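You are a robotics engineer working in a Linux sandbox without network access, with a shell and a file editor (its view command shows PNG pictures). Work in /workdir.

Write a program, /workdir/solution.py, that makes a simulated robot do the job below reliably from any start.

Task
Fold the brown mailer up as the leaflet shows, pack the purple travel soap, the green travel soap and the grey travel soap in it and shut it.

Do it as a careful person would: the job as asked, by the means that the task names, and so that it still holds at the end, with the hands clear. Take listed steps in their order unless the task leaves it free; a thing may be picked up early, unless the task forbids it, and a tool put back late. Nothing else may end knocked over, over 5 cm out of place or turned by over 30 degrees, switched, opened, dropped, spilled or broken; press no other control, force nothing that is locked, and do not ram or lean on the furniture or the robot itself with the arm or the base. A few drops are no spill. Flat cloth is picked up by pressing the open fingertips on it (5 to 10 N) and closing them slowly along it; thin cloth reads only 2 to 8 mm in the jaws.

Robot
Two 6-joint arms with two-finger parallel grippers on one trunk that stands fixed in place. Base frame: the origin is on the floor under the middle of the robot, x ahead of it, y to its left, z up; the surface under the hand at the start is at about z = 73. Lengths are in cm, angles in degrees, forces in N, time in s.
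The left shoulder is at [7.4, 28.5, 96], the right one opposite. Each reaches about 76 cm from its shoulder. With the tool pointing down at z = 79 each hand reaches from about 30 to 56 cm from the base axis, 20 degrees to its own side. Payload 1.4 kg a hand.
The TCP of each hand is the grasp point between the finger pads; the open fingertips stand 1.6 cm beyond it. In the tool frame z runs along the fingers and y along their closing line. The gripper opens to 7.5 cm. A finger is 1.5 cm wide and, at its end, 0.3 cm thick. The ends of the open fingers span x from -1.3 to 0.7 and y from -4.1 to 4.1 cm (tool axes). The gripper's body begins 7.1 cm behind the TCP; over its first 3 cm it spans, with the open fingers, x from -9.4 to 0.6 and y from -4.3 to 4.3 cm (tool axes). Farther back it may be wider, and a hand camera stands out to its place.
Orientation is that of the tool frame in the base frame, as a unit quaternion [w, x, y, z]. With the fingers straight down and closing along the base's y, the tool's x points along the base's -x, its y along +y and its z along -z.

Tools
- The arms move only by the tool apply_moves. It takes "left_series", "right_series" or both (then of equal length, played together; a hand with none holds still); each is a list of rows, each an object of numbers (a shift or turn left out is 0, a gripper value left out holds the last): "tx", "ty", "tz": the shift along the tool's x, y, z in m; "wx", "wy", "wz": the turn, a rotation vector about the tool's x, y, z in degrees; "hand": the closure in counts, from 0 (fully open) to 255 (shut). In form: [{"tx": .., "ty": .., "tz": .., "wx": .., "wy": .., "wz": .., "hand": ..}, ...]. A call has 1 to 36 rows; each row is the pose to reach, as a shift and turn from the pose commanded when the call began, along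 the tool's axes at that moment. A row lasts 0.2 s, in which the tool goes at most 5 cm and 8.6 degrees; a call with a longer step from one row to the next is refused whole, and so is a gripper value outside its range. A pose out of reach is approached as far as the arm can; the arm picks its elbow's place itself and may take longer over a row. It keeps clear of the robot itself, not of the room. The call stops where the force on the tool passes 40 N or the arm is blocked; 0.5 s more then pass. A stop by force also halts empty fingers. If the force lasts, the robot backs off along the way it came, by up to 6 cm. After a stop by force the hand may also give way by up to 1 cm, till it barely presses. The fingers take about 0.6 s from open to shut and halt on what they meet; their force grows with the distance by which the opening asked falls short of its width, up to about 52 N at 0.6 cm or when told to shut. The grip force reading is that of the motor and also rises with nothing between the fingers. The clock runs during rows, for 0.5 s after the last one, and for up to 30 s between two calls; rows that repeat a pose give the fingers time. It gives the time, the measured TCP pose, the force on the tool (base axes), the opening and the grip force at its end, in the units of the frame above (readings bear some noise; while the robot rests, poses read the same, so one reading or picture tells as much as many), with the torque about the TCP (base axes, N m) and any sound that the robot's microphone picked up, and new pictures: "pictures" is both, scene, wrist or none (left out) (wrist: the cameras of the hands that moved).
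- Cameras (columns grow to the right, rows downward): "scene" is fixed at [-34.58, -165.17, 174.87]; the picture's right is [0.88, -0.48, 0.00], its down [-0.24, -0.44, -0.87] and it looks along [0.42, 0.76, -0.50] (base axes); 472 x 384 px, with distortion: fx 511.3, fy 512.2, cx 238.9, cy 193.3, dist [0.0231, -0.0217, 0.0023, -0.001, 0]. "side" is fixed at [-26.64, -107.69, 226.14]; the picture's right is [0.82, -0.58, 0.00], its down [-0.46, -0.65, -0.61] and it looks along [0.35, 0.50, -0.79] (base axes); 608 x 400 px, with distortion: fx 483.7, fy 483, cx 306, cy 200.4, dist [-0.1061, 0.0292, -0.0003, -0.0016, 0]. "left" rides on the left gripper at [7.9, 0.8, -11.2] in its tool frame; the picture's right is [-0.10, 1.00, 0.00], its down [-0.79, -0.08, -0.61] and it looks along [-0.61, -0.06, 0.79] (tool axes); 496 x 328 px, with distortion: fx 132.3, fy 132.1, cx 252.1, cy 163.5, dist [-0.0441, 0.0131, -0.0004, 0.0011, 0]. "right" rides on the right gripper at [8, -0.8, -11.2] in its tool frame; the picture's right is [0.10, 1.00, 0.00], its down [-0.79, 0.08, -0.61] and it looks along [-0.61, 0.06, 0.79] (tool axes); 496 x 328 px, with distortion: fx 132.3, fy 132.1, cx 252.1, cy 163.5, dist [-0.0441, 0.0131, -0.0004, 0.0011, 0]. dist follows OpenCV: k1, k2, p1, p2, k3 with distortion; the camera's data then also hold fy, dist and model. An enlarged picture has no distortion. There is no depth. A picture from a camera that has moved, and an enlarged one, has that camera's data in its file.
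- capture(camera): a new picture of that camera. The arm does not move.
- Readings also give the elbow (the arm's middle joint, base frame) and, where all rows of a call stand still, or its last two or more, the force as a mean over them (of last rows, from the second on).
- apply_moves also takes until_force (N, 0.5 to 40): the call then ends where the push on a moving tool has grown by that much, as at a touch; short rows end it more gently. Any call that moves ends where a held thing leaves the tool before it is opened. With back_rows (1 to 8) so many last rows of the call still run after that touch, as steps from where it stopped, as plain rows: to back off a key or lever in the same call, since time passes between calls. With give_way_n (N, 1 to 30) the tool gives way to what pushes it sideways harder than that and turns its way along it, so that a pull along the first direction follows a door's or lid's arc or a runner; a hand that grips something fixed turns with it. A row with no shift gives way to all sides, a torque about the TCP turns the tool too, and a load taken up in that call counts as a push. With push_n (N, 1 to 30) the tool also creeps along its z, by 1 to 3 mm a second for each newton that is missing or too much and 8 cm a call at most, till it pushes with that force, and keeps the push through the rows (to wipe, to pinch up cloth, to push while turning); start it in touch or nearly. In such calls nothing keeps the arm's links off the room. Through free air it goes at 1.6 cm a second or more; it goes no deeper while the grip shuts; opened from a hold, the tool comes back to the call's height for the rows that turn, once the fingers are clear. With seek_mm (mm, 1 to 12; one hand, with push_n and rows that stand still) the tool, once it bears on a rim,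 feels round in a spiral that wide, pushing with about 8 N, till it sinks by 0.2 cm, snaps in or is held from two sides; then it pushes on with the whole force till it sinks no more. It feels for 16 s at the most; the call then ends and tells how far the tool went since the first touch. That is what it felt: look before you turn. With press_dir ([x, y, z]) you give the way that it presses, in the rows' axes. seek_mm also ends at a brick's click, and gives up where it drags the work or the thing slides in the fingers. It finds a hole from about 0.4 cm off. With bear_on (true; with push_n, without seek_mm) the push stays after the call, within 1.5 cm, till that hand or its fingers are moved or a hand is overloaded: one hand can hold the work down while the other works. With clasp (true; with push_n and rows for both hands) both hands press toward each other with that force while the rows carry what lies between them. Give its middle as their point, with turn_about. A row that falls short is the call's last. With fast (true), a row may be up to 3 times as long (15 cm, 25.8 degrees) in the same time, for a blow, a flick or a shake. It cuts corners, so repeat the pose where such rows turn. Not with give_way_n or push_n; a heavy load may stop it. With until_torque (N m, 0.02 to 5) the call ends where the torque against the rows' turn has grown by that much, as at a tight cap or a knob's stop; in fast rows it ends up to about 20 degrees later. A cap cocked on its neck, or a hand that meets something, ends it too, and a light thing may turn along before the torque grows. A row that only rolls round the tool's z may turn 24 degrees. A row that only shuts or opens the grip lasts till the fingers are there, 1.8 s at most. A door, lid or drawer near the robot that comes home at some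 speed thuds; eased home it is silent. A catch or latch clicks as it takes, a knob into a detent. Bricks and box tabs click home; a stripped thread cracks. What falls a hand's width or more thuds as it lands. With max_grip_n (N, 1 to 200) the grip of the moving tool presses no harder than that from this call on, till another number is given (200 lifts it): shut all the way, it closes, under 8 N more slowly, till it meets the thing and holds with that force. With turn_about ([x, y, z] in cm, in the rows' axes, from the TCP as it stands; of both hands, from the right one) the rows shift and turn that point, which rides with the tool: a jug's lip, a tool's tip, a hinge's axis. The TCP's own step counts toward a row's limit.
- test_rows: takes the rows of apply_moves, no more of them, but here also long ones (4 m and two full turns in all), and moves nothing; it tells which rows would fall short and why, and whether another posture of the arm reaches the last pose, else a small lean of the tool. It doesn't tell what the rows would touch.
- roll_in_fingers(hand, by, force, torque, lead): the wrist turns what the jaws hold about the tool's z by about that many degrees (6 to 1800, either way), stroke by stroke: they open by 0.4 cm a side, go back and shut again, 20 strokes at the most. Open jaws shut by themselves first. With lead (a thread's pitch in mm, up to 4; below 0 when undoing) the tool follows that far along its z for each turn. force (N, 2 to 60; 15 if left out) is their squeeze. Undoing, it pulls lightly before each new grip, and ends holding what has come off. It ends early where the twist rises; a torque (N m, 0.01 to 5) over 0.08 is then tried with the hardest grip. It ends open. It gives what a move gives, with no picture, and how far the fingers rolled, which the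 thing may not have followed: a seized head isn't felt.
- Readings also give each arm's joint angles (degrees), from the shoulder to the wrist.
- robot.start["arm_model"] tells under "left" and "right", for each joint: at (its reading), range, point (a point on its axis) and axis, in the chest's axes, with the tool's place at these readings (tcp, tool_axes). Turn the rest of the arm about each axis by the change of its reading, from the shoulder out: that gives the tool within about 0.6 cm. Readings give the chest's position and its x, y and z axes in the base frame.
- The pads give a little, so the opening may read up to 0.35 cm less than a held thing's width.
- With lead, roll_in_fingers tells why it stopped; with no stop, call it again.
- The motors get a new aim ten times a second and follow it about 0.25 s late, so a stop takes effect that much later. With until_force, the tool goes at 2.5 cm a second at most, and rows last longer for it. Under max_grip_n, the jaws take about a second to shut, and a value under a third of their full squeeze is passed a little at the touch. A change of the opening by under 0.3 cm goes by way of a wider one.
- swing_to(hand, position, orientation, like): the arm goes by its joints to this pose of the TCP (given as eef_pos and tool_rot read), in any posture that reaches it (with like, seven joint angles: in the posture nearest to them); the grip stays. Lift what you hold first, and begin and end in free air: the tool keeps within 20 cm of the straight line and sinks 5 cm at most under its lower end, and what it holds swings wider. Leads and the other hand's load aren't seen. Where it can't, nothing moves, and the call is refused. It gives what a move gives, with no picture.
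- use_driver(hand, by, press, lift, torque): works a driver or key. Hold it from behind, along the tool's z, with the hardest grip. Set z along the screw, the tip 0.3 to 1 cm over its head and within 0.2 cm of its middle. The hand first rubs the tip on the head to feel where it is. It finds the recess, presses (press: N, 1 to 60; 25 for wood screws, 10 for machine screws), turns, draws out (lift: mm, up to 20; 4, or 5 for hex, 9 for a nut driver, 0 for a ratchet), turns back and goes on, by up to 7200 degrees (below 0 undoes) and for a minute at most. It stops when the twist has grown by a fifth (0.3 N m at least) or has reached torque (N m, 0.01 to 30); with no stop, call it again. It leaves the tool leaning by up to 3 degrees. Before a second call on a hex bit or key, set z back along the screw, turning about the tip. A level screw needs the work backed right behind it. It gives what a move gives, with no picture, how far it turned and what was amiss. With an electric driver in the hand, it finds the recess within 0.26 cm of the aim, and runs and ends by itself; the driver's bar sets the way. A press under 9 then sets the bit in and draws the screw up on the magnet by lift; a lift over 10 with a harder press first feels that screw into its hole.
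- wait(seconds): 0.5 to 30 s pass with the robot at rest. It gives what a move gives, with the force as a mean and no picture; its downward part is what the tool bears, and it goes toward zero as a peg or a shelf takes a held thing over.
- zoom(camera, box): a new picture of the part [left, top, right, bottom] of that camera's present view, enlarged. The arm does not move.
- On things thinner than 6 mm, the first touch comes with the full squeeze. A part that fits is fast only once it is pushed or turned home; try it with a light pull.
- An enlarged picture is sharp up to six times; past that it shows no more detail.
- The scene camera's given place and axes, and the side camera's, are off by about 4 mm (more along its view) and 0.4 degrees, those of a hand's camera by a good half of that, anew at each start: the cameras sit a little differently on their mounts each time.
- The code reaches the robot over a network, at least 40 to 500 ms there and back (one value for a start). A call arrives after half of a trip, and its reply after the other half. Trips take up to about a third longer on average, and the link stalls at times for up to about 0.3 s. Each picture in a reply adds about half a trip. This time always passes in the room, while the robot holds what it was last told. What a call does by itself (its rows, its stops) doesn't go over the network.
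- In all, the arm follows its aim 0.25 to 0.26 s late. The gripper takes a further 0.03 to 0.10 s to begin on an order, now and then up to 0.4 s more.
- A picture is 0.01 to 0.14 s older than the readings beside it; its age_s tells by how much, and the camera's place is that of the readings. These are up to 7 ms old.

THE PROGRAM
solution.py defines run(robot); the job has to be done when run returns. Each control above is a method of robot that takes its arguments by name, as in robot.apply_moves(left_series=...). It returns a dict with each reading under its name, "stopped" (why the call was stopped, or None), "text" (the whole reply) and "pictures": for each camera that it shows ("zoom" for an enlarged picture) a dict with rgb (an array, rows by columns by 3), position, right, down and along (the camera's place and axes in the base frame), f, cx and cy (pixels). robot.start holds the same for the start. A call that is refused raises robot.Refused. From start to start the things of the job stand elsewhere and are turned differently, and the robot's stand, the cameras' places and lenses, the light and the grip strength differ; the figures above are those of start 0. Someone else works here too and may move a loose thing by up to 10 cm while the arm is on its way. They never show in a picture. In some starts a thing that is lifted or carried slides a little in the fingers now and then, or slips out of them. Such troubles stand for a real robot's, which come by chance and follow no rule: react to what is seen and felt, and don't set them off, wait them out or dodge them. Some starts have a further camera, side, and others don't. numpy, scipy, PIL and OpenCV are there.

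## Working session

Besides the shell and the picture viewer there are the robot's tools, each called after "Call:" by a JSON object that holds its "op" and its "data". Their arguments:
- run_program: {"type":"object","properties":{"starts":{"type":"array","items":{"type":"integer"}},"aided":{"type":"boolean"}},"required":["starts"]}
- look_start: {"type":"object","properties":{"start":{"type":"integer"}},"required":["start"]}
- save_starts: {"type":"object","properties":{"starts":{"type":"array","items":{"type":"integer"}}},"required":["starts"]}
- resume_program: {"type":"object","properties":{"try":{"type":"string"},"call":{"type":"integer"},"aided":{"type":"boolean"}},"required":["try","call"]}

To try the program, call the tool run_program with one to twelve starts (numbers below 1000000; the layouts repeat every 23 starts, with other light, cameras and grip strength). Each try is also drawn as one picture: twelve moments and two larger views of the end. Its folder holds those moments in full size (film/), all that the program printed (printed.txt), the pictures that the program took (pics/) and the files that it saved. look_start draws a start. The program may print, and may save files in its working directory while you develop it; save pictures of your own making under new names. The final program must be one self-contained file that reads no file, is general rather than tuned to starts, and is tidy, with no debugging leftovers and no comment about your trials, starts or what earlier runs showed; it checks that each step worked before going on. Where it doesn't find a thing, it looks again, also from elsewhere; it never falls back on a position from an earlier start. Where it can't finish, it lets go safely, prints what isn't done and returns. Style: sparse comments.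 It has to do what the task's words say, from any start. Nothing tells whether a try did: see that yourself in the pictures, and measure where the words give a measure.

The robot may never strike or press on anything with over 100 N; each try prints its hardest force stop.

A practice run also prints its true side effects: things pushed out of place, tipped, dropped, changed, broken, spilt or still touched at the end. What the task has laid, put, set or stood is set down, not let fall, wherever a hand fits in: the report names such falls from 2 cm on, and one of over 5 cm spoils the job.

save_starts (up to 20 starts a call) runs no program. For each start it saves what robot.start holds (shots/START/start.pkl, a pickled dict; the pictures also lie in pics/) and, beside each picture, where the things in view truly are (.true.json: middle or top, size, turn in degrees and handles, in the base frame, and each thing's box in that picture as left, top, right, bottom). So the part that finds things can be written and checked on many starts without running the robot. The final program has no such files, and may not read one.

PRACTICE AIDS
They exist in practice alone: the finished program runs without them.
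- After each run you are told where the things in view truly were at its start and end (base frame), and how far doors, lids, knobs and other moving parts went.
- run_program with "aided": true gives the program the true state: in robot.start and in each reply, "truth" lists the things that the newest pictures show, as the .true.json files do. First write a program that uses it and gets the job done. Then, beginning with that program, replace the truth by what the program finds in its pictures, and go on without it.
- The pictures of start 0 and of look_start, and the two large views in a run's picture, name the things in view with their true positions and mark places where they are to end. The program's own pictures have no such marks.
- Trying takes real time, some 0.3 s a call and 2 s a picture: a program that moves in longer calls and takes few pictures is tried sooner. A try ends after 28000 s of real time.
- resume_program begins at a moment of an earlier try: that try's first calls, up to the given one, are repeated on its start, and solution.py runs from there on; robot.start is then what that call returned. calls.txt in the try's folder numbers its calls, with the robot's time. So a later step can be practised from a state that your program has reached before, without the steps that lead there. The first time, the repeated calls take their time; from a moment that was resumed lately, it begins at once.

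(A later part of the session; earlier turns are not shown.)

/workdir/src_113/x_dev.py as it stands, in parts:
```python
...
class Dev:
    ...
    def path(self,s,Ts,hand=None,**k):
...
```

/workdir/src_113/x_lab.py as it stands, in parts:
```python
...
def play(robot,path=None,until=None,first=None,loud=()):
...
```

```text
truly, parts that move: brown mailer right back ear turns from 90 (shut) to 0 (open) degrees: 0 at the start, -13.4 to 147.3 on the way, 89.5 at the end; brown mailer right outer wall turns from 90 (shut) to 0 (open) degrees: -0 at the start, -0 to 90.3 on the way, 89.6 at the end; brown mailer right wall top turns from 90 (shut) to 0 (open) degrees: 0 at the start, 0 to 99.1 on the way, 93.1 at the end; brown mailer right inner wall turns from 90 (shut) to 0 (open) degrees: 0 at the start, 0 to 102.5 on the way, 86.3 at the end; brown mailer right lid wing turns from 90 (shut) to 0 (open) degrees: 0 at the start, 0 to 169.4 on the way, 90.4 at the end; brown mailer left wall top turns from 90 (shut) to 0 (open) degrees: 0 at the start, 0 to 92 on the way, 90.5 at the end; brown mailer left inner wall turns from 90 (shut) to 0 (open) degrees: 0 at the start, -0.1 to 110.3 on the way, 89 at the end; brown mailer right front ear turns from 90 (shut) to 0 (open) degrees: -0 at the start, -14.3 to 150.5 on the way, 89.5 at the end
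The mailer is folded, packed and shut.

start 155: the program ran to its end; ended at 950 s after 484 calls; force stops 0; side effects: none; picture: runs/113_start155/film.png
truly, at the start (base frame, cm): brown mailer middle [47.9, 0.3, 73.1], turned -143.0 degrees; travel soap middle [33.1, 22.8, 73.9], turned 75.0 degrees; brown mailer inside top [48.2, 0.0, 73.3], turned -143.0 degrees; travel soap middle [54.8, 52.7, 73.9], turned 72.0 degrees; travel soap middle [31.3, -34.9, 73.9], turned -179.0 degrees; brown mailer right wall top middle [33.6, -10.5, 73.1], turned to 0.0 degrees (shut 90.0, open 0.0); brown mailer right outer wall middle [36.8, -8.1, 73.1], turned to -0.0 degrees (shut 90.0, open 0.0); brown mailer right inner wall middle [30.4, -12.8, 73.1], turned to 0.0 degrees (shut 90.0, open 0.0); brown mailer right front ear middle [32.7, 0.0, 73.1], turned to -0.0 degrees (shut 90.0, open 0.0); brown mailer right back ear middle [43.4, -14.2, 73.1], turned to 0.0 degrees (shut 90.0, open 0.0); brown mailer front wall middle [42.5, 7.6, 73.1], turned to -0.0 degrees (shut 90.0, open 0.0); brown mailer back wall middle [53.4, -6.9, 73.1], turned to -0.0 degrees (shut 90.0, open 0.0); brown mailer right lid wing middle [49.2, -21.1, 73.1], turned to 0.0 degrees (shut 90.0, open 0.0); brown mailer left front ear middle [52.5, 14.9, 73.1], turned to -0.0 degrees (shut 90.0, open 0.0); brown mailer lid middle [58.7, -14.0, 73.1], turned to -0.0 degrees (shut 90.0, open 0.0); brown mailer left outer wall middle [59.1, 8.8, 73.1], turned to -0.0 degrees (shut 90.0, open 0.0)
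truly, at the end (base frame, cm): brown mailer middle [39.8, 0.3, 73.1], turned -92.0 degrees; travel soap middle [40.3, 0.2, 74.2], turned -93.0 degrees; brown mailer inside top [40.2, 0.3, 73.3], turned -92.0 degrees; travel soap middle [40.1, 0.3, 76.0], turned -92.0 degrees; travel soap middle [40.4, 0.3, 77.8], turned -94.0 degrees; brown mailer left wall top middle [40.2, 10.3, 80.4], turned to 90.5 degrees (shut 90.0, open 0.0); brown mailer right wall top middle [39.4, -9.7, 80.4], turned to 93.1 degrees (shut 90.0, open 0.0); brown mailer left front ear middle [37.2, 10.4, 76.7], turned to 89.5 degrees (shut 90.0, open 0.0); brown mailer left outer wall middle [40.2, 10.6, 76.8], turned to 89.6 degrees (shut 90.0, open 0.0); brown mailer left lid wing middle [40.4, 9.5, 77.5], turned to 89.2 degrees (shut 90.0, open 0.0); brown mailer left inner wall middle [40.2, 9.9, 76.9], turned to 88.9 degrees (shut 90.0, open 0.0); brown mailer right front ear middle [36.4, -9.6, 76.7], turned to 89.5 degrees (shut 90.0, open 0.0); brown mailer right outer wall middle [39.4, -10.1, 76.8], turned to 89.6 degrees (shut 90.0, open 0.0); brown mailer left back ear middle [43.2, 10.2, 76.6], turned to 89.5 degrees (shut 90.0, open 0.0); brown mailer right inner wall middle [39.4, -9.4, 76.8], turned to 86.3 degrees (shut 90.0, open 0.0); brown mailer right lid wing middle [39.7, -8.9, 77.5], turned to 90.8 degrees (shut 90.0, open 0.0)
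truly, parts that move: brown mailer right wall top turns from 90 (shut) to 0 (open) degrees: 0 at the start, 0 to 99.4 on the way, 93.1 at the end; brown mailer right outer wall turns from 90 (shut) to 0 (open) degrees: -0 at the start, -0 to 90.3 on the way, 89.6 at the end; brown mailer right inner wall turns from 90 (shut) to 0 (open) degrees: 0 at the start, -0.1 to 108.8 on the way, 86.3 at the end; brown mailer right front ear turns from 90 (shut) to 0 (open) degrees: -0 at the start, -15.1 to 150.9 on the way, 89.5 at the end; brown mailer right back ear turns from 90 (shut) to 0 (open) degrees: 0 at the start, -10.3 to 142.4 on the way, 89.5 at the end; brown mailer front wall turns from 90 (shut) to 0 (open) degrees: -0 at the start, -0 to 142.4 on the way, 89.2 at the end; brown mailer back wall turns from 90 (shut) to 0 (open) degrees: -0 at the start, -0.5 to 140.2 on the way, 90.8 at the end; brown mailer right lid wing turns from 90 (shut) to 0 (open) degrees: 0 at the start, 0 to 169.4 on the way, 90.8 at the end
The mailer is folded, packed and shut.
```

View /workdir/runs/113_start153/film.png

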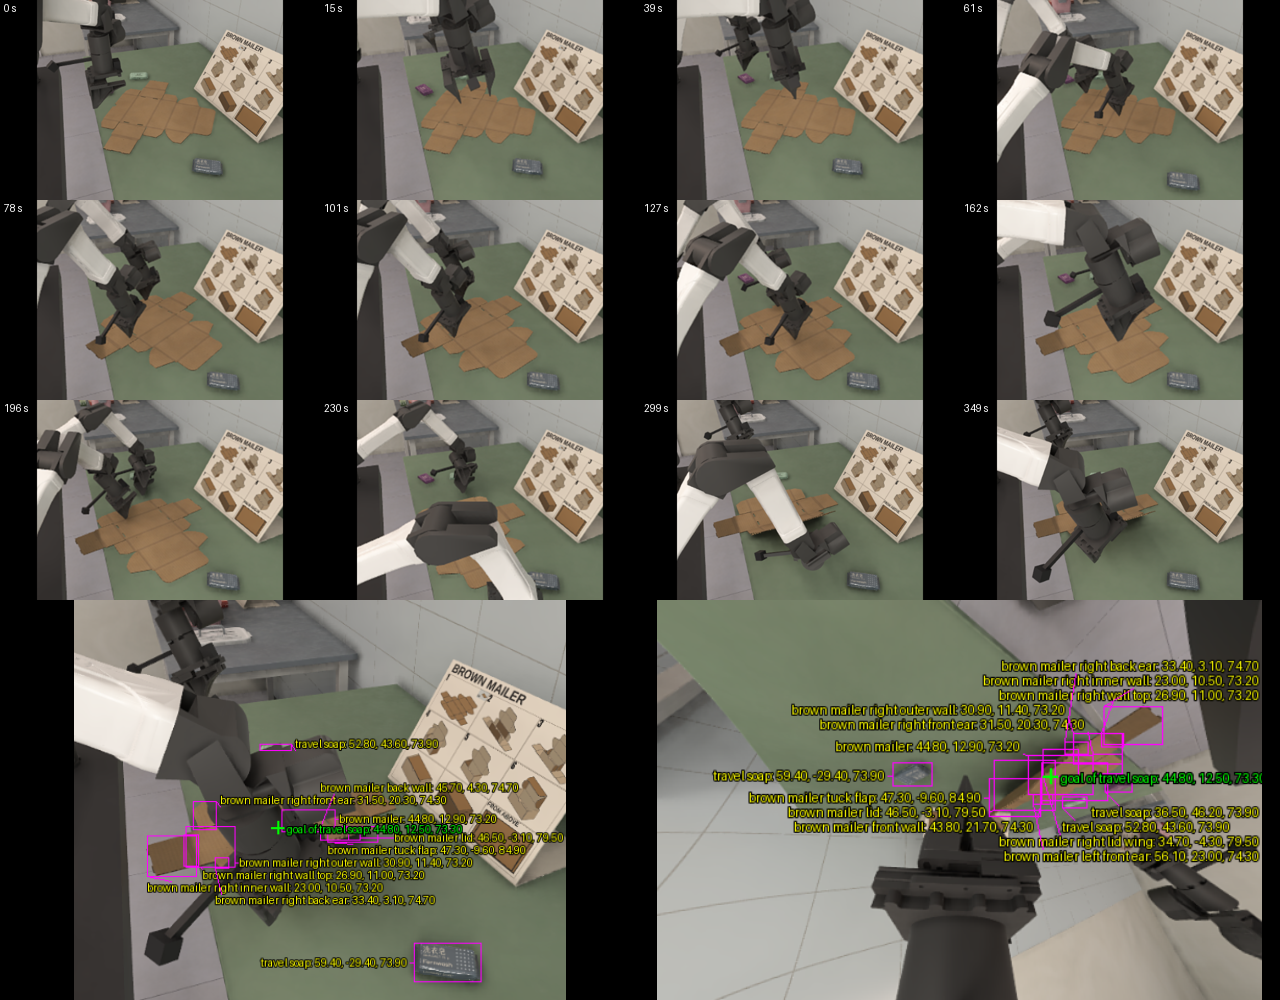

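View /workdir/runs/113_start154/film.png

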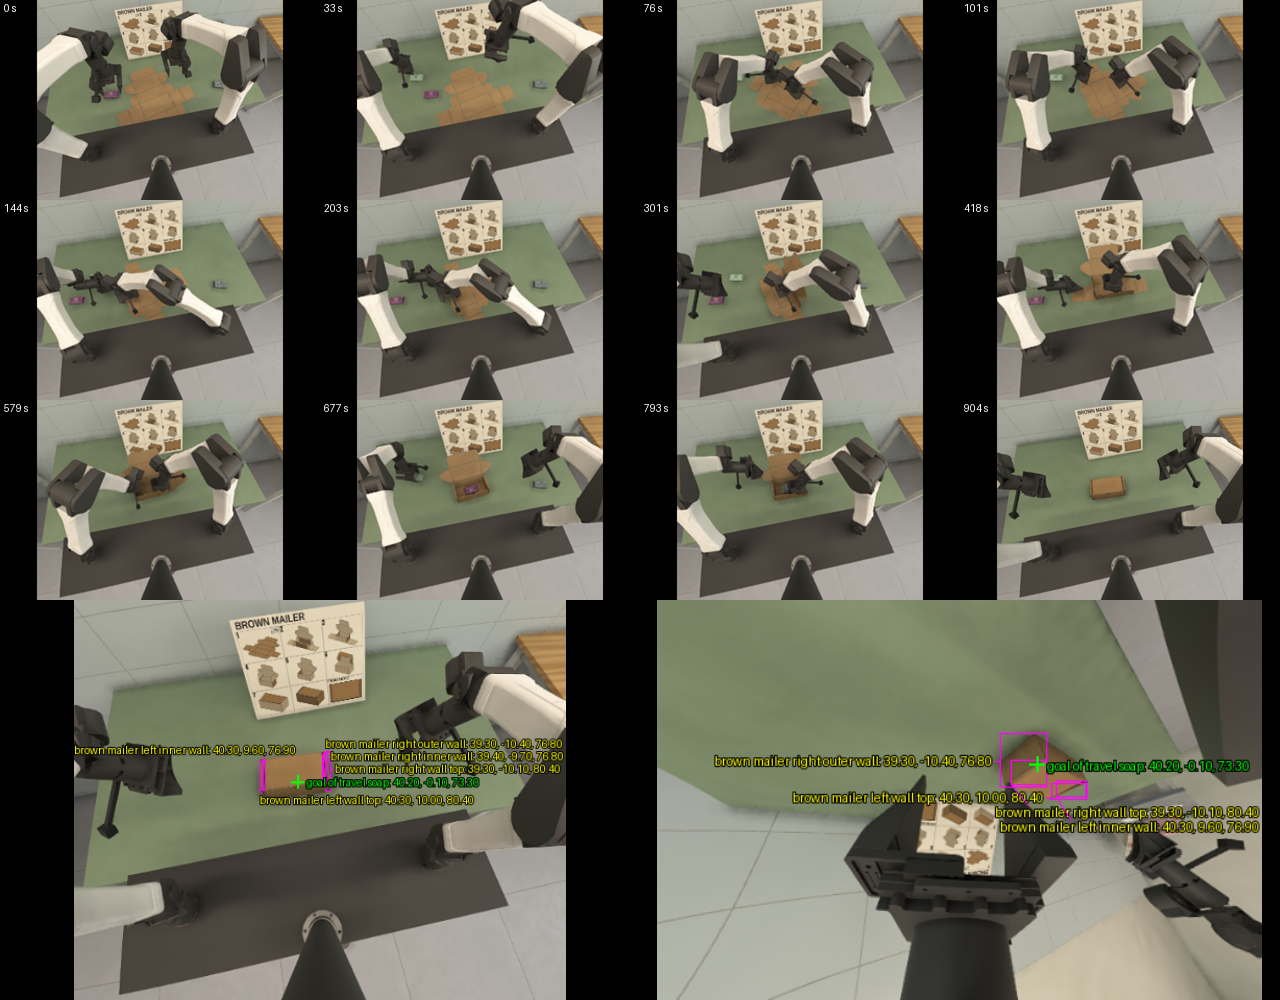

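```bash
cd /workdir && sed -n 1,175p src/f_fold.py
```

```text
from e_slide import *

SIDE_OF = {1: 'right', -1: 'left'}
LETTER = {1: 'R', -1: 'L'}
PALM = np.array([0.6, 0, -7.1])


def on_wall(k, angle, x, r, off):
    """A point of the front (k = -1) or back wall: r from its crease, off outside its middle plane."""
    c, s = np.cos(np.radians(angle)), np.sin(np.radians(angle))
    return np.array([x, k * (5.4 + r * c + off * s), CARD / 2 + r * s - off * c])


class Folder(Mover):
    """The single folds. Poses are written for the box's right side; k = -1 mirrors them."""

    def tool(self, k, point, z, x, tip=TIP):
        m = np.array([k, 1, 1])
        return self.sight.box @ tip_at(m * point, axes(m * z, m * x), tip)

    def push(self, k, force):
        return self.sight.box[:3, :3] @ (np.array([k, 1, 1]) * force)

    def pry_pose(self, x, lean, height):
        R = rot([1, 0, 0], 2.2)
        return self.tool(1, [x, -5.55, height], R @ [-lean, 0, -1], R @ [1, 0, 0], [0.55, -3.85, 1.5])

    def pry(self, x, lean, rise):
        """One fingertip pins the front crease; the other grips the wall's edge and lifts it a little, by friction."""
        arm, axis, out = self.arms['right'], -self.sight.box[:3, 0], -self.sight.box[:3, 1]

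        def tip(which=1.0):
            return np.array([0.55, -which * (self.width('right') / 2 + 0.1), 1.5])

        def bear(T, which, force=20):
            return arm.within(arm.pressing(T, tip(which), -force * UP))

        def state(tag):
            self.note(tag, self.tip_in_box('right', tip()).round(2), self.tip_in_box('right', tip(-1)).round(2), self.width('right'))

        self.travel('right', self.pry_pose(x, lean, 2.5 + self.sight.angles['front'] / 9), OPEN)
        box = self.sight.box
        self.look(0.7, {'front': 3}, SIDES)
        if gap(box, self.sight.box)[0] > 2.5:
            raise Trouble('the blank has been moved')
        self.settle('right', self.pry_pose(x, lean, 1.3))
        low = bear(self.sight.aim('right', self.pry_pose(x, lean, 0.1)), 0.3)
        self.move('right', [pose(-UP) @ self.command['right'], low], speed=0.7)
        for left in (2, 1, 0):
            for _ in range(2):
                self.move('right', [bear(self.reading('right'), 0.3)])
            self.jaws('right', 5.0, grip=11)
            state('shut')
            short = OPEN - self.width('right')
            if not (left and 0.5 < short < 1.8):
                break
            T = self.reading('right')
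            raised, step = turn(apply(T, tip(-1)), axis, -4) @ T, pose(-out * short / 2)
            self.move('right', [bear(raised, -1, 14), bear(step @ raised, -1, 14)], [5.0, OPEN], speed=0.8)
            self.move('right', [bear(step @ T, 0.3)], speed=0.8)
        T, width = self.reading('right'), self.width('right')
        self.move('right', [bear(turn(apply(T, tip()), axis, a) @ T, 1) for a in np.linspace(0, rise, 7)])
        self.brace = 'right', self.where('right'), -20 * UP, tip()
        state('rolled')
        self.mark('rolled')
        return width - 0.5 < self.width('right') > 5.5

    def lift_front(self, rise):
        """The left hand slides a finger under the pried edge and bends the wall half up."""
        attitude, opening = (92, 22, 90), 5.0
        tip = TIP - [0, np.sign(facing(-1, *attitude)[2, 1]) * (opening / 2 + 0.15), 0]
        x, lean = max(((x, lean) for lean in (0.6, 0.45, 0.3, 0.17) for x in (5, 2.7)),
                      key=lambda option: self.elbow_room('right', self.pry_pose(*option, 2.5)))
        self.travel('left', self.spot(-1, [8.5, -16.5, 1.5], attitude, tip), opening)
        if self.pry(x, lean, rise):
            self.lead(-1, [[8.5, y, z] for y, z in ((-15.5, 0.3), (-14.5, 0.15), (-10.6, 0.15))], attitude,
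                      [0 * UP, -2 * UP, [0, 1, -1.5]], 0.8, tip)
            self.mark('under', 'left', tip)
            self.jaws('right', OPEN)
            self.bend('left', self.wall_stage(-1, -1, 8.5, {0: attitude}, 5.7, tip), np.linspace(14, 68, 5), 3, tip)
            self.lead(-1, [[8.5, -16, 3]], attitude, tip=tip)
            self.sight.angles['front'] = 35
        self.move('right', [self.aim('right', self.pry_pose(x, lean, 0.3))], OPEN, 2.5)
        self.move('right', [self.aim('right', self.pry_pose(x, lean, height)) for height in (3, 7)], speed=2.5)

    def spot(self, k, point, attitude, tip=TIP):
        return self.sight.box @ tip_at(np.array([k, 1, 1]) * point, facing(k, *attitude), tip)

    def lead(self, k, path, attitude, force=(0, 0, 0), speed=1.2, tip=TIP):
        """Leads the fingertips through points of the box's frame."""
        side = SIDE_OF[k]
        attitude, force = np.broadcast_to(attitude, (len(path), 3)), np.broadcast_to(force, (len(path), 3))
        return self.move(side, [self.aim(side, self.spot(k, p, a, tip), self.push(k, f), tip) for p, a, f in zip(path, attitude, force)],
                         speed=speed)

    def hold(self, k, spot, attitude, force, height=1.0):
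        point = np.array([*spot, CARD])
        back = -slant(*attitude[:2])
        self.travel(SIDE_OF[k], self.spot(k, point + height * UP + 3 * back, attitude), 0)
        self.lead(k, [point + height * UP], attitude)
        self.lead(k, [point - 0.2 * UP, point], attitude, [0 * UP, -force * UP], 0.5)
        self.held = k, point, attitude
        self.brace = SIDE_OF[k], self.spot(k, point, attitude), -force * UP, TIP

    def unhold(self):
        k, point, attitude = self.held
        self.lead(k, [point, point + UP - 5 * slant(*attitude[:2])], attitude)

    def press(self, side, stages, speed=1.2, openings=None, tip=TIP):
        """Leads one hand through poses at which it exerts forces, while the holding hand bears against them."""
        holder, T, force, point = self.brace
        return self.together({side: [self.aim(side, P, f, tip) for P, f in stages],
                              holder: [self.aim(holder, T, force - f * [1, 1, 0], point) for _, f in stages]},
                             {} if openings is None else {side: openings}, speed)

    def lag_behind(self, side, T, tip, normal):
        """How far the fingertip has fallen short of T along the normal, and the force that makes up for most of that."""
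        lag = (apply(T, tip) - apply(self.where(side), tip)) @ normal
        return lag, 0.7 * lag / (normal @ np.linalg.solve(self.arms[side].stiffness(T, tip), normal))

    def bend(self, side, stage, angles, dwell, tip=TIP, limit=16):
        """Folds a panel against a load that is learnt on the way. stage(angle) gives pose, normal and expected load."""
        extra = 0.0
        for angle in np.r_[angles, [angles[-1]] * 4]:
            T, normal, load = stage(angle)
            self.press(side, [(T, normal * (load + extra))], tip=tip)
            lag, more = self.lag_behind(side, T, tip, normal)
            self.note(round(angle), self.tip_in_box(side, tip).round(1), round(lag, 2), round(load + extra, 1), self.tip_in_box(other(side)).round(1))
            if angle == angles[-1] and lag < 0.2:
                break
            extra = np.clip(extra + np.clip(more, -2, 2), -load, limit - load)
        self.wait(dwell)
        self.mark('peak')
        back = [stage(a) for a in np.linspace(angle, 0.6 * angle - 15, 9)]
        self.press(side, [(T, n * (load + extra) * max(0, 1 - i / 6)) for i, (T, n, _) in enumerate(back)], tip=tip)

    def wall_stage(self, k, wall, x, attitudes, r=6.1, tip=TIP):
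        def stage(angle):
            attitude = [np.interp(angle, list(attitudes), v) for v in zip(*attitudes.values())]
            normal = self.push(k, on_wall(wall, angle, 0, 0, 0) - on_wall(wall, angle, 0, 0, 1))
            return self.spot(k, on_wall(wall, angle, x, r, 0.35), attitude, tip), normal, 2 + angle / 25
        return stage

    def under_lid(self):
        rest, presser, rod = self.sight.angles['front'], (85, 66, 0), (75 - heading(self.sight.box), 18, 90)
        arc = [on_wall(-1, a, 0, 5.3, -0.25) for a in np.linspace(rest + 8, 0, 7)]
        self.travel('right', self.spot(1, [4, 32, 3], rod), 0)
        self.travel('left', self.spot(-1, arc[0] + 4 * UP, presser), 0)
        self.lead(-1, arc[:1], presser)
        self.lead(-1, arc, presser, np.outer(np.linspace(0, 4, 7), -UP), 0.3)
        self.lead(1, [[1.5, 15.5, 2.2]], rod)
        self.mark('under', 'right')
        self.lead(-1, arc[::-1] + [arc[0] + 3 * UP], presser, speed=0.8)
        self.hold(-1, (-1, -1.5), (90, 52, 90), 17, 3)
        self.mark('holding', 'left')

    def bend_front(self, y, attitude, peak, dwell):
        x = max((2.5, 0, -2.5), key=lambda x: self.elbow_room('right', self.spot(1, [x, y, CARD], attitude)))
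        self.hold(1, (x, y), attitude, 15)
        stage = self.wall_stage(-1, -1, 5 - x, {30: (95, 19, 90), 95: (97, 21, 90), 148: (105, 30, 90)})
        start = self.sight.angles['front'] - 6
        self.travel('left', pose(-3 * self.sight.box[:3, 1]) @ stage(start)[0], 0)
        self.bend('left', stage, np.linspace(start, peak, 2 + int((peak - start) / 14)), dwell)
        self.sight.angles['front'] = max(start, 0.62 * (peak - 14))
        self.lead(-1, [[5 - x, -13, 5]], (95, 22, 90))
        self.mark('front')
        self.lead(1, [[x, y, CARD], [x, 0.8 * y, 4], [x + 0.5, 0.3 * y, 11]], attitude, speed=2)

    def grip_front(self, k, dip=65, x=4.5, z=4.5):
        side, attitude = SIDE_OF[k], (180, dip, 0)
        x = max((x, 2.5, -2.5), key=lambda x: min(2.5, self.elbow_room(side, self.spot(k, [x, -5.4, z], attitude))))
        grasp = self.spot(k, [x, -5.4, z], attitude)
        self.travel(side, self.spot(k, [x, -6, 9], attitude), 4.5)
        self.lead(k, [[x, -5.8, z]], attitude)
        self.move(side, [self.aim(side, grasp)], 0, grip=200)
```

```bash
cd /workdir && cat src/x_lab.py; cat digest.sh; ls runs/113_start153 runs/113_start153/film; ls runs/113_start153/pics | wc -l; cat > solution.py <<'EOF'
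import sys; sys.path.insert(0,'/workdir/src')
from x_lab import *
def run(robot): play(robot, until='raise_front', loud=['start_front','raise_back'])
EOF
```

```text
import pickle,json,os,traceback
from h_job import *
from x_dev import say,true_angles,true_base,SHORT
from c_vis0 import true_box
DRY=os.environ.get('DRY')
JOINT_FRICTION = np.array([0.3, 0.55, 0.5, 0.06, 0.06, 0.06])
def exerted(self, command, T, point):
    """The force that the tool point exerts, from how far the joints stand off their command."""
    torque = np.radians(self.solve(command)[0] - self.solve(T)[0]) * JOINT_STIFFNESS
    return np.linalg.lstsq(self.levers(T, point) / JOINT_FRICTION[:, None], torque / JOINT_FRICTION, rcond=None)[0]

def tip_in_box(self, side, tip=TIP):
    return apply(inv(self.sight.box) @ self.where(side), tip)

Arm.exerted=exerted;Folder.tip_in_box=tip_in_box
class Counted:
    def __init__(s,robot,n=0): s.r=robot;s.n=n;s.start=robot.start;s.Refused=robot.Refused;s.truth={};s.base=None;s.soaps=[];s.last=robot.start
    def __getattr__(s,k):
        f=getattr(s.r,k)
        def g(**kw):
            s.n+=1;r=f(**kw)
            extra=[l for l in r['text'].split('\n') if l and not l.startswith(('t:','stops so far','left_','right_','chest','head pan','left joints allow','right joints allow'))]
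            if k!='zoom' and k!='capture' and (extra or r['stopped']): say('   !',s.n,k,' | '.join(extra) or r['stopped'])
            s.last=r
            if k!='zoom' and k!='capture':
                with open('forces.txt','a') as o: print(s.n,k,r['t'],*[(h[0],r[h+'_ft_force'],r[h+'_gripper_width'],r[h+'_grip_force'],np.round(r[h+'_joint angles']).astype(int).tolist()) for h in SIDES],file=o)
            if r.get('truth'):
                s.truth.update(true_angles(r));s.base=true_base(r) or s.base
                s.soaps=[t for t in r['truth'] if t['name']=='travel soap'] or s.soaps
            return r
        return g
def save(job,name):
    r=job.robot;job.robot=None
    pickle.dump((r.n,job),open(name+'.pkl','wb'));job.robot=r
    say('== next',name,r.n,'t',job.reply['t'])
def restore(robot,path):
    n,job=pickle.load(open('/workdir/runs/'+path+'.pkl','rb'));job.robot=Counted(robot,n);job.__class__=Job;job.clicks=0
    if DRY: robot.T=dict(job.command);robot.w=dict(job.opening);job.reply=robot.reply()
    return job
def write(job,v,tag):
    os.makedirs('snaps',exist_ok=True)
    im=v.picture['rgb'].copy();cv2.putText(im,'%d %s'%(job.robot.n,tag),(4,18),0,0.6,(255,255,0),1,cv2.LINE_AA)
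    cv2.imwrite('snaps/%04d.png'%job.robot.n,im[...,::-1])
def snap(job,tag,cam=None,at=(0,3,4),size=50,keys=None):
    r=job.robot;r.truth={};r.base=None
    P=apply(job.sight.box,np.array(at)+np.array([[1,0,0],[-1,0,0],[0,1,0],[0,-1,0],[0,0,.6],[0,0,-.3]])*size*0.4)
    if cam is None:
        def seen(n):
            L=copy(job.lenses[n]);L.spheres=np.vstack([job.spheres(s) for s in SIDES]);return L.clear(spread(job.sight.frames(),*PATCHES)).mean()
        cam=max(job.fixed,key=seen)
    v=job.picture(cam,P)
    if v is not None: write(job,v,tag)
    b=r.base
    say('#',r.n,tag,b and (b[0][:2],b[1],b[2]),{k:round(v) for k,v in r.truth.items() if abs(v)>1.5 and (not keys or k in keys)})
def tipinfo(job,side,tip=TIP):
    B=job.sight.box
    return 'tip',apply(inv(B)@job.where(side),tip).round(2),'F',(B[:3,:3].T@job.arms[side].exerted(job.command[side],job.reading(side),tip)).round(1),'w',job.width(side)
CAM=dict(at=(0,3,4),size=46);LOUD=dict(mark=True,note=True)
def _mark(job,tag,side=None,tip=TIP):
    if LOUD['mark']:
        snap(job,tag,**CAM)
        if side: say('     ',*tipinfo(job,side,tip))
Rig.mark=Folder.mark=_mark
Rig.note=Folder.note=lambda j,*a: LOUD['note'] and say('     ',*a)
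def closeup(job,side,tag,tip,size=9,keys=None):
    r=job.robot;r.truth={}
    v=job.picture(side,apply(job.where(side),np.array(tip)+np.array([[1,0,0],[-1,0,0],[0,1,0],[0,-1,0]])*size*0.2));write(job,v,tag)
    say('#',r.n,tag,{k:round(v) for k,v in r.truth.items() if abs(v)>0.6 and (not keys or k in keys)},*tipinfo(job,side,tip),job.reply[side+'_grip_force'])
Folder.closeup=lambda j,*a,**k: LOUD.get('close') and closeup(j,*a,**k)
_look=Rig.look
def look(job,slide=1.0,doubts={},*a,**k):
    if DRY: return None
    r=job.robot;r.truth={};r.base=None;n=r.n
    f=_look(job,slide,doubts,*a,**k);S=job.sight;b=r.base
    say('  look',n,S.box[:2,3].round(1),round(heading(S.box)),'true',b and (b[0][:2],b[1]),'%.2f'%f.share,' '.join('%s %d/%s'%(k,round(S.angles[k]),round(r.truth[k]) if k in r.truth else '?') for k in HINGES if doubts.get(k,0)>=10 or abs(S.angles[k]-r.truth.get(k,S.angles[k]))>5 or k in ('front','back')))
    if os.environ.get('KEEP') or LOUD.get('keep'):
        os.makedirs('looks',exist_ok=True);pickle.dump(([(v.name,v.picture,v.reading,v.spheres,v.tint) for v,_ in f.jitters],job.before,slide,doubts,dict(r.truth),b),open('looks/%04d.pkl'%n,'wb'))
    return f
def look2(job,*a,**k):
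    import copy as C;job.before=C.deepcopy(job.sight)
    try: return look(job,*a,**k)
    finally: job.before=None
Rig.look=look2
_las=Mover.look_at_soap
def las(job,side,kind):
    if DRY: return 0
    d=_las(job,side,kind);F=job.soaps[kind];t=min(job.robot.soaps,key=lambda t:np.linalg.norm(F[:3,3]-t['centre']),default=None)
    say('  soap',job.robot.n,kind,'off %.1f'%d,F[:2,3].round(1),round(heading(F)),'true',t and (t['centre'],t['yaw']));return d
Mover.look_at_soap=las
def _report(j,name,e):
    say('TROUBLE',name,j.robot.n,repr(e),[f.name for f in traceback.extract_tb(e.__traceback__)][1:]);snap(j,'trouble',**CAM)
    if LOUD.get('stop'): raise e
Job.report=_report
def play(robot,path=None,until=None,first=None,loud=()):
    j=restore(robot,path) if path else Job(Counted(robot))
    if not hasattr(j,'locked'): j.locked=set() if j.sight.angles['outerR']<80 else {1,-1}
    names=list(Job.STEPS);first=first or (path.split('/')[1] if path else names[0])
    for name in names[names.index(first):]:
        save(j,name)
        if name==until: break
        LOUD.update(mark=name in loud,note=name in loud)
        try: j.perform(name)
        except Exception as e: say('GIVEN UP',repr(e));LOUD.get('stop') or j.give_up();break
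        if not LOUD['mark']: snap(j,name,keys=['-'] if name!='shut' else None,**CAM)
    else: LOUD['mark']=True;j.mark('end');say('DONE',j.robot.n,j.reply['t'])
    return j
#!/bin/bash
n=${R:-$(ls /workdir/runs | sort | tail -1 | cut -c1-3)}
for d in /workdir/runs/${n}_start${S:-*}; do python3 - $d <<'PY'
import sys,re,os
d=sys.argv[1];print('===',d);out=''
for l in open(d+'/log.txt').read().replace('\n      tip',' tip').split('\n'):
    l=re.sub(' +',' ',l.replace("'",'').replace(': ',' ')).strip()
    if l.startswith('== next'): p=l.split();out+='\n%s@%s:'%(p[2],p[3])
    elif l.startswith('look'):
        m=re.match(r'look (\d+) \[ ?(\S+) (\S+) ?\] (\S+) true (.*?) (\d\.\d\d) (.*)',l)
        a=re.findall(r'(\w+) (-?\d+)/(\S+)',m[7]);t=re.findall(r'-?[\d.]+',m[5])
        e=' E%.1f'%(((float(t[0])-float(m[2]))**2+(float(t[1])-float(m[3]))**2)**.5) if t else ''
        out+=' [%s%s %s %s]'%(m[6],e if e>' E0.6' else '',m[4],' '.join('%s%s%s'%({'front':'f','back':'b'}.get(k,k),v,'/'+w if w!='?' and abs(int(v)-int(w))>3 else '') for k,v,w in a if not(k.startswith('ear_f') and 'ears' not in out.split('\n')[-1][:4]) and (abs(int(v))>2)))
    elif l.startswith('soap'): p=l.split();out+=' %s(%s)'%(p[2],p[4])
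    elif l.startswith('!'):
        if 'click' in l and 'stopped' not in l: out+=' click%d'%l.count('click')
        elif 'left the tool' in l: out+=' lost@'+l.split()[1]
        else: out+='\n   '+l[:200]+'\n'
    elif l.startswith(('TROUBLE','GIVEN','DONE')): out+='\n   '+l[:260]+'\n'
    elif l.startswith('#') and ' tip ' in l: out+=' {%s}'%' '.join(k[0]+v for k,v in re.findall(r'(tuck|lid) (\d+)',l))
print(out);print(open(d+'/printed.txt').read()[-600:])
PY
done
runs/113_start153:
calls.txt
film
film.png
pics
printed.txt
solution.py

runs/113_start153/film:
00_0s.png
01_15s.png
02_39s.png
03_61s.png
04_78s.png
05_101s.png
06_127s.png
07_162s.png
08_196s.png
09_230s.png
10_299s.png
11_349s.png
134
```

Call:
{"op": "run_program", "data": {"starts": [153], "aided": true}}

```text
start 153: the program ran to its end; ended at 298 s after 171 calls; force stops 0; side effects: none; picture: runs/114_start153/film.png
truly, at the start (base frame, cm): brown mailer middle [46.5, 14.8, 73.1], turned -125.0 degrees; travel soap middle [34.0, 35.4, 73.9], turned 109.0 degrees; brown mailer inside top [46.8, 14.5, 73.3], turned -125.0 degrees; travel soap middle [52.8, 43.6, 73.9], turned 165.0 degrees; travel soap middle [57.6, -22.9, 73.9], turned -29.0 degrees; brown mailer right inner wall middle [33.8, -3.1, 73.1], turned to 0.0 degrees (shut 90.0, open 0.0); brown mailer right wall top middle [36.1, 0.1, 73.1], turned to 0.0 degrees (shut 90.0, open 0.0); brown mailer right outer wall middle [38.4, 3.3, 73.1], turned to -0.0 degrees (shut 90.0, open 0.0); brown mailer right front ear middle [32.0, 9.8, 73.1], turned to -0.0 degrees (shut 90.0, open 0.0); brown mailer right back ear middle [46.6, -0.5, 73.1], turned to 0.0 degrees (shut 90.0, open 0.0); brown mailer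 front wall middle [39.1, 20.0, 73.1], turned to -0.0 degrees (shut 90.0, open 0.0); brown mailer left front ear middle [46.3, 30.0, 73.1], turned to -0.0 degrees (shut 90.0, open 0.0); brown mailer right lid wing middle [54.2, -5.3, 73.1], turned to 0.0 degrees (shut 90.0, open 0.0); brown mailer left outer wall middle [54.5, 26.2, 73.1], turned to -0.0 degrees (shut 90.0, open 0.0); brown mailer back wall middle [53.9, 9.5, 73.1], turned to -0.0 degrees (shut 90.0, open 0.0); brown mailer left wall top middle [56.8, 29.5, 73.1], turned to 0.0 degrees (shut 90.0, open 0.0)
truly, at the end (base frame, cm): brown mailer middle [44.6, 5.7, 73.1], turned -170.0 degrees; travel soap middle [36.5, 46.5, 73.9], turned 109.0 degrees; brown mailer inside top [44.7, 5.3, 73.3], turned -170.0 degrees; travel soap middle [52.8, 43.6, 73.9], turned 165.0 degrees; travel soap middle [59.3, -29.2, 73.9], turned -28.0 degrees; brown mailer lid middle [46.1, -2.6, 85.3], turned to -9.4 degrees (shut 90.0, open 0.0); brown mailer right lid wing middle [34.4, -4.7, 85.2], turned to 1.0 degrees (shut 90.0, open 0.0); brown mailer tuck flap middle [46.6, -5.5, 93.3], turned to -1.3 degrees (shut 90.0, open 0.0); brown mailer back wall middle [45.7, -0.2, 76.8], turned to 79.6 degrees (shut 90.0, open 0.0); brown mailer right back ear middle [33.5, -2.4, 76.6], turned to -1.3 degrees (shut 90.0, open 0.0); brown mailer left lid wing middle [57.8, -0.5, 85.2], turned to 0.0 degrees (shut 90.0, open 0.0); brown mailer left back ear middle [57.9, 1.9, 76.6], turned to -1.3 degrees (shut 90.0, open 0.0); brown mailer right outer wall middle [30.8, 3.3, 73.2], turned to 0.0 degrees (shut 90.0, open 0.0); brown mailer right wall top middle [26.9, 2.6, 73.2], turned to -0.1 degrees (shut 90.0, open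 0.0); brown mailer right front ear middle [30.9, 12.1, 74.5], turned to 1.2 degrees (shut 90.0, open 0.0); brown mailer front wall middle [43.0, 14.4, 74.5], turned to 21.4 degrees (shut 90.0, open 0.0)
truly, parts that move: brown mailer right inner wall turns from 90 (shut) to 0 (open) degrees: 0 at the start, 0 to 0 on the way, -0 at the end; brown mailer right wall top turns from 90 (shut) to 0 (open) degrees: 0 at the start, -0.1 to 0 on the way, -0.1 at the end; brown mailer right outer wall turns from 90 (shut) to 0 (open) degrees: -0 at the start, -0 to 2.1 on the way, 0 at the end; brown mailer right front ear turns from 90 (shut) to 0 (open) degrees: -0 at the start, -0 to 1.4 on the way, 1.2 at the end; brown mailer right back ear turns from 90 (shut) to 0 (open) degrees: 0 at the start, -10.5 to 1.9 on the way, -1.3 at the end; brown mailer front wall turns from 90 (shut) to 0 (open) degrees: -0 at the start, -0 to 53.5 on the way, 21.4 at the end; brown mailer left front ear turns from 90 (shut) to 0 (open) degrees: -0 at the start, -0 to 0.5 on the way, 0.5 at the end; brown mailer right lid wing turns from 90 (shut) to 0 (open) degrees: 0 at the start, 0 to 1.3 on the way, 1 at the end
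```

```bash
cd /workdir && cp good_113.py solution.py; R=114 ./digest.sh; cd runs/113_start153; head -c 600 calls.txt; echo; awk '{print substr($0,1,70)}' calls.txt | sed -n 60,194p | awk '{printf "%s | ", $0} NR%3==0{print ""}' | cut -c1-230; ls pics/*.png | tail -40 | xargs -n1 basename | tr '\n' ' '
```

```text
=== /workdir/runs/114_start153

survey@0:
lay_out@11: purple(0.3) purple(0.2) grey(0.5) grey(0.6) [0.97 -125 ] [0.96 -154 ] [0.95 -154 ] [0.95 -162 ] [0.94 -162 ] [0.94 -164 ] [0.93 -164 ] [0.93 -165 ] [0.93 -165 ] [0.92 -167 ]
start_front@97: [0.90 -167 ] {} [0.83 -171 f29]
raise_back@135: {} {l10} [0.81 -170 f22 b81]
raise_front@171:

1 1.4 s apply_moves
2 5.5 s apply_moves
3 5.7 s capture
4 6.0 s capture
5 6.3 s capture
6 6.5 s capture
7 10.8 s apply_moves
8 14.9 s apply_moves
9 15.1 s capture
10 15.3 s capture
11 21.6 s apply_moves
12 26.5 s apply_moves
13 26.7 s zoom
14 29.9 s apply_moves
15 33.2 s apply_moves
16 34.5 s apply_moves
17 37.2 s apply_moves
18 37.4 s zoom
19 39.1 s apply_moves
20 42.0 s apply_moves
21 42.2 s zoom
22 46.4 s apply_moves
23 48.9 s apply_moves
24 50.2 s apply_moves
25 53.3 s apply_moves
26 53.4 s zoom
27 57.3 s apply_moves
28 60.7 s apply_moves
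29 60.8 s zoom
30 61.1 s zoom
31 61.4 s zoom
32 66.
60 111.0 s apply_moves | 61 113.5 s apply_moves | 62 114.8 s apply_moves | 
63 117.9 s apply_moves | 64 118.1 s zoom | 65 118.4 s zoom | 
66 118.6 s zoom | 67 120.7 s apply_moves | 68 122.0 s apply_moves | 
69 122.2 s zoom | 70 122.5 s zoom | 71 122.8 s zoom | 
72 127.4 s apply_moves | 73 129.5 s apply_moves | 74 130.8 s apply_moves | 
75 133.9 s apply_moves | 76 134.1 s zoom | 77 134.3 s zoom | 
78 134.6 s zoom | 79 136.8 s apply_moves | 80 138.1 s apply_moves | 
81 138.3 s zoom | 82 138.6 s zoom | 83 138.8 s zoom | 
84 143.4 s apply_moves | 85 145.0 s apply_moves | 86 146.4 s apply_moves | 
87 149.5 s apply_moves | 88 149.7 s zoom | 89 149.9 s zoom | 
90 150.2 s zoom | 91 153.6 s apply_moves | 92 156.9 s apply_moves | 
93 157.1 s capture | 94 157.4 s capture | 95 162.2 s apply_moves | 
96 163.5 s apply_moves | 97 168.5 s apply_moves | 98 169.8 s apply_moves | 
99 170.0 s zoom | 100 170.2 s zoom | 101 171.5 s apply_moves | 
102 172.4 s apply_moves | 103 173.3 s apply_moves | 104 177.6 s apply_moves | 
105 178.5 s apply_moves | 106 179.4 s apply_moves | 107 185.1 s apply_moves | 
108 187.1 s apply_moves | 109 188.4 s apply_moves | 110 189.2 s apply_moves | 
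111 190.2 s apply_moves | 112 195.9 s apply_moves | 113 198.0 s apply_moves | 
114 200.7 s apply_moves | 115 201.8 s apply_moves | 116 203.1 s apply_moves | 
117 204.3 s apply_moves | 118 205.4 s apply_moves | 119 206.7 s apply_moves | 
120 207.8 s apply_moves | 121 211.5 s wait | 122 214.4 s apply_moves | 
123 216.1 s apply_moves | 124 217.8 s apply_moves | 125 219.2 s apply_moves | 
126 219.4 s zoom | 127 219.7 s zoom | 128 220.0 s zoom | 
129 222.9 s apply_moves | 130 229.7 s apply_moves | 131 231.0 s apply_moves | 
132 236.6 s apply_moves | 133 238.1 s apply_moves | 134 242.6 s apply_moves | 
135 246.4 s apply_moves | 136 249.5 s apply_moves | 137 253.0 s apply_moves | 
138 254.3 s apply_moves | 139 259.6 s apply_moves | 140 261.5 s apply_moves | 
141 262.4 s apply_moves | 142 263.4 s apply_moves | 143 264.5 s apply_moves | 
144 265.6 s apply_moves | 145 266.7 s apply_moves | 146 267.8 s apply_moves | 
147 269.0 s apply_moves | 148 270.1 s apply_moves | 149 271.1 s apply_moves | 
150 283.8 s wait | 151 287.5 s apply_moves | 152 290.6 s apply_moves | 
153 293.4 s apply_moves | 154 297.0 s apply_moves | 155 297.1 s zoom | 
156 297.4 s zoom | 157 297.7 s zoom | 158 299.3 s capture | 
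159 299.6 s capture | 160 299.9 s capture | 161 300.2 s capture | 
162 304.0 s apply_moves | 163 306.1 s apply_moves | 164 307.0 s apply_moves | 
165 309.1 s apply_moves | 166 310.6 s apply_moves | 167 313.4 s apply_moves | 
168 313.6 s zoom | 169 313.9 s zoom | 170 314.1 s zoom | 
171 317.2 s apply_moves | 172 319.2 s apply_moves | 173 320.1 s apply_moves | 
174 322.2 s apply_moves | 175 323.8 s apply_moves | 176 325.4 s apply_moves | 
177 325.6 s zoom | 178 325.8 s zoom | 179 326.1 s zoom | 
180 329.1 s apply_moves | 181 331.2 s apply_moves | 182 332.1 s apply_moves | 
183 334.1 s apply_moves | 184 335.7 s apply_moves | 185 337.2 s apply_moves | 
186 337.4 s zoom | 187 337.6 s zoom | 188 337.9 s zoom | 
189 340.8 s apply_moves | 190 342.9 s apply_moves | 191 343.8 s apply_moves | 
192 345.9 s apply_moves | 193 347.4 s apply_moves | 194 348.9 s apply_moves | 
074_zoom.png 075_zoom.png 082_zoom.png 083_zoom.png 084_zoom.png 087_zoom.png 088_zoom.png 089_zoom.png 095_zoom.png 097_zoom.png 098_zoom.png 101_zoom.png 102_zoom.png 103_zoom.png 109_zoom.png 110_zoom.png 111_zoom.png 115_left.png 116_right.png 122_zoom.png 123_zoom.png 154_zoom.png 155_zoom.png 156_zoom.png 187_zoom.png 188_zoom.png 189_zoom.png 190_scene.png 191_right.png 192_left.png 193_side.png 200_zoom.png 201_zoom.png 202_zoom.png 210_zoom.png 211_zoom.png 212_zoom.png 220_zoom.png 221_zoom.png 222_zoom.png 
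```

```bash
cd /workdir && P=runs/113_start153/pics; python3 montage.py 4 0.62 $P/154_zoom.png $P/155_zoom.png $P/156_zoom.png $P/187_zoom.png $P/188_zoom.png $P/189_zoom.png $P/190_scene.png $P/193_side.png $P/200_zoom.png $P/201_zoom.png $P/202_zoom.png runs/113_start153/film/10_299s.png; grep -n "stopped\|cut\|reach" runs/113_start153/calls.txt | head; sed -n 1,140p src/e_motion.py
```

```text
from d_table import *

TIP = np.array([0.15, 0.0, 1.5])
OPEN = 7.5
LOAD = np.array([[x, y, 1.2, 1.2] for x in (-4.6, 0, 2.6) for y in (-1.5, 1.5)])


class Trouble(Exception):
    pass


def other(side):
    return SIDES[side == 'left']


def tip_at(point, R, tip=TIP):
    return pose(np.asarray(point, float) - R @ tip, R)


class Rig:
    """Moves the arms, in true coordinates, and looks."""

    def __init__(self, robot):
        self.robot = robot
        self.arms = {s: Arm(robot.start, s) for s in SIDES}
        self.sight = Sight(self.arms)
        self.command = {s: read_pose(robot.start, s) for s in SIDES}
        self.opening = {s: OPEN for s in SIDES}
        self.grip_limit = {s: 200 for s in SIDES}
        self.reply = robot.start
        self.lenses = {}
        self.lenses = {name: self.view(name, picture) for name, picture in robot.start['pictures'].items()}
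        self.fixed = [name for name in self.lenses if name not in SIDES]
        self.table, self.stands, self.soaps = None, [], {}
        self.adrift, self.locked, self.clicks = set(), set(), 0
        self.carrying = self.gripped = None
        self.packed = []
        self.random = np.random.default_rng(0)

    def listen(self, reply):
        self.clicks += reply['text'].count('click')
        return reply

    def reading(self, side):
        return read_pose(self.reply, side)

    def width(self, side):
        return self.reply[side + '_gripper_width']

    def where(self, side):
        return self.sight.true(side, self.reading(side))

    def spheres(self, side):
        return arm_spheres(self.arms[side], self.where(side), self.width(side))[0]

    def aim(self, side, T, force=None, tip=TIP, most=MOST_GIVE):
        T = self.sight.aim(side, T)
        return self.arms[side].within(T if force is None else self.arms[side].pressing(T, tip, force, most))

    def play(self, plans, again=1, **options):
        """plans: for each hand, rows of (command, opening). Tells whether all of them ran as asked.
        again: how often to go on, slowly, after a stop by force."""
        count = len(next(iter(plans.values())))
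        for first in range(0, count, 36):
            series = {}
            for side, rows in plans.items():
                series[side + '_series'] = []
                for T, opening in rows[first:first + 36]:
                    D = inv(self.command[side]) @ T
                    values = np.r_[D[:3, 3] / 100, rotvec(D[:3, :3]), np.clip(255 * (1 - opening / OPEN), 0, 255)]
                    series[side + '_series'].append(dict(zip(('tx', 'ty', 'tz', 'wx', 'wy', 'wz', 'hand'), values.tolist())))
            try:
                self.reply = self.listen(self.robot.apply_moves(**series, **options))
            except self.robot.Refused as refusal:
                raise Trouble(str(refusal))
            for side, rows in plans.items():
                self.command[side], self.opening[side] = rows[first:first + 36][-1]
            stopped = self.reply['stopped'] or ''
            rest = {s: plans.get(s, [(self.command[s], self.opening[s])] * count) for s in SIDES}
            if 'now the measured' in self.reply['text']:
                self.command = {side: self.reading(side) for side in SIDES}
            row, hit = re.search(r'row (\d+)', stopped), bool(re.search('force|blocked', stopped))
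            if row and (again if hit else 'left the tool' in stopped and self.carrying is None):
                rest = {s: list(zip(*rows[first + int(row[1]) - 1:])) for s, rows in rest.items()}
                return self.together({s: r[0] for s, r in rest.items()}, {s: r[1] for s, r in rest.items()}, 1.0 if hit else 4.6,
                                     again=again - hit, **options)
            if stopped or 'out of reach' in self.reply['text']:
                self.adrift.update(SIDES)
                if hit:
                    raise Trouble(stopped)
                return False
        return True

    def anchor(self, side):
        """In free air, after a call that ended early: makes sure of the pose that the robot holds as commanded."""
        T = self.reading(side)
        try:
            self.reply = self.robot.swing_to(hand=side, position=T[:3, 3].tolist(), orientation=list(self.reply[side + '_tool_rot']),
                                             like=list(self.reply[side + '_joint angles']))
        except self.robot.Refused:
            pass
        self.command[side] = T
        self.adrift.discard(side)

    def together(self, commands, openings={}, speed=1.5, **options):
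        """Leads each hand through its commands, all in step; speed: cm in a row."""
        plans = {side: [(self.command[side], self.opening[side])] for side in commands}
        for i in range(len(next(iter(commands.values())))):
            gaps = [gap(plans[side][-1][0], commands[side][i]) for side in plans]
            count = 1 + int(max(max(far / speed, angle / min(8, 5 * speed)) for far, angle in gaps))
            for side, rows in plans.items():
                last, was = rows[-1]
                opening = openings[side][i] if side in openings else was
                rows += [(blend(last, commands[side][i], s), was + s * (opening - was)) for s in np.arange(1, count + 1) / count]
        return self.play({side: rows[1:] for side, rows in plans.items()}, **options)

    def move(self, side, commands, opening=None, speed=1.5, grip=None, **options):
        if grip is not None and grip != self.grip_limit[side]:
            options['max_grip_n'] = self.grip_limit[side] = grip
        openings = {} if opening is None else {side: np.broadcast_to(opening, len(commands))}
        return self.together({side: commands}, openings, speed, **options)

    def jaws(self, side, opening, grip=200):
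        return self.move(side, [self.command[side]], opening, grip=grip)

    def settle(self, side, T, within=0.12):
        """Goes straight to T and takes out what friction leaves."""
        goal = self.aim(side, T)
        self.move(side, [goal])
        for _ in range(3):
            miss = goal[:3, 3] - self.reading(side)[:3, 3]
            if np.linalg.norm(miss) < within or np.linalg.norm(miss) > 1.0:
                break
            self.move(side, [pose(miss) @ self.command[side]])

    def wait(self, seconds):
        self.reply = self.listen(self.robot.wait(seconds=seconds))

    def elbow_room(self, side, T):
        """How far the command for this pose keeps from the joints' limits and from the robot's body; 4 is ample."""
```

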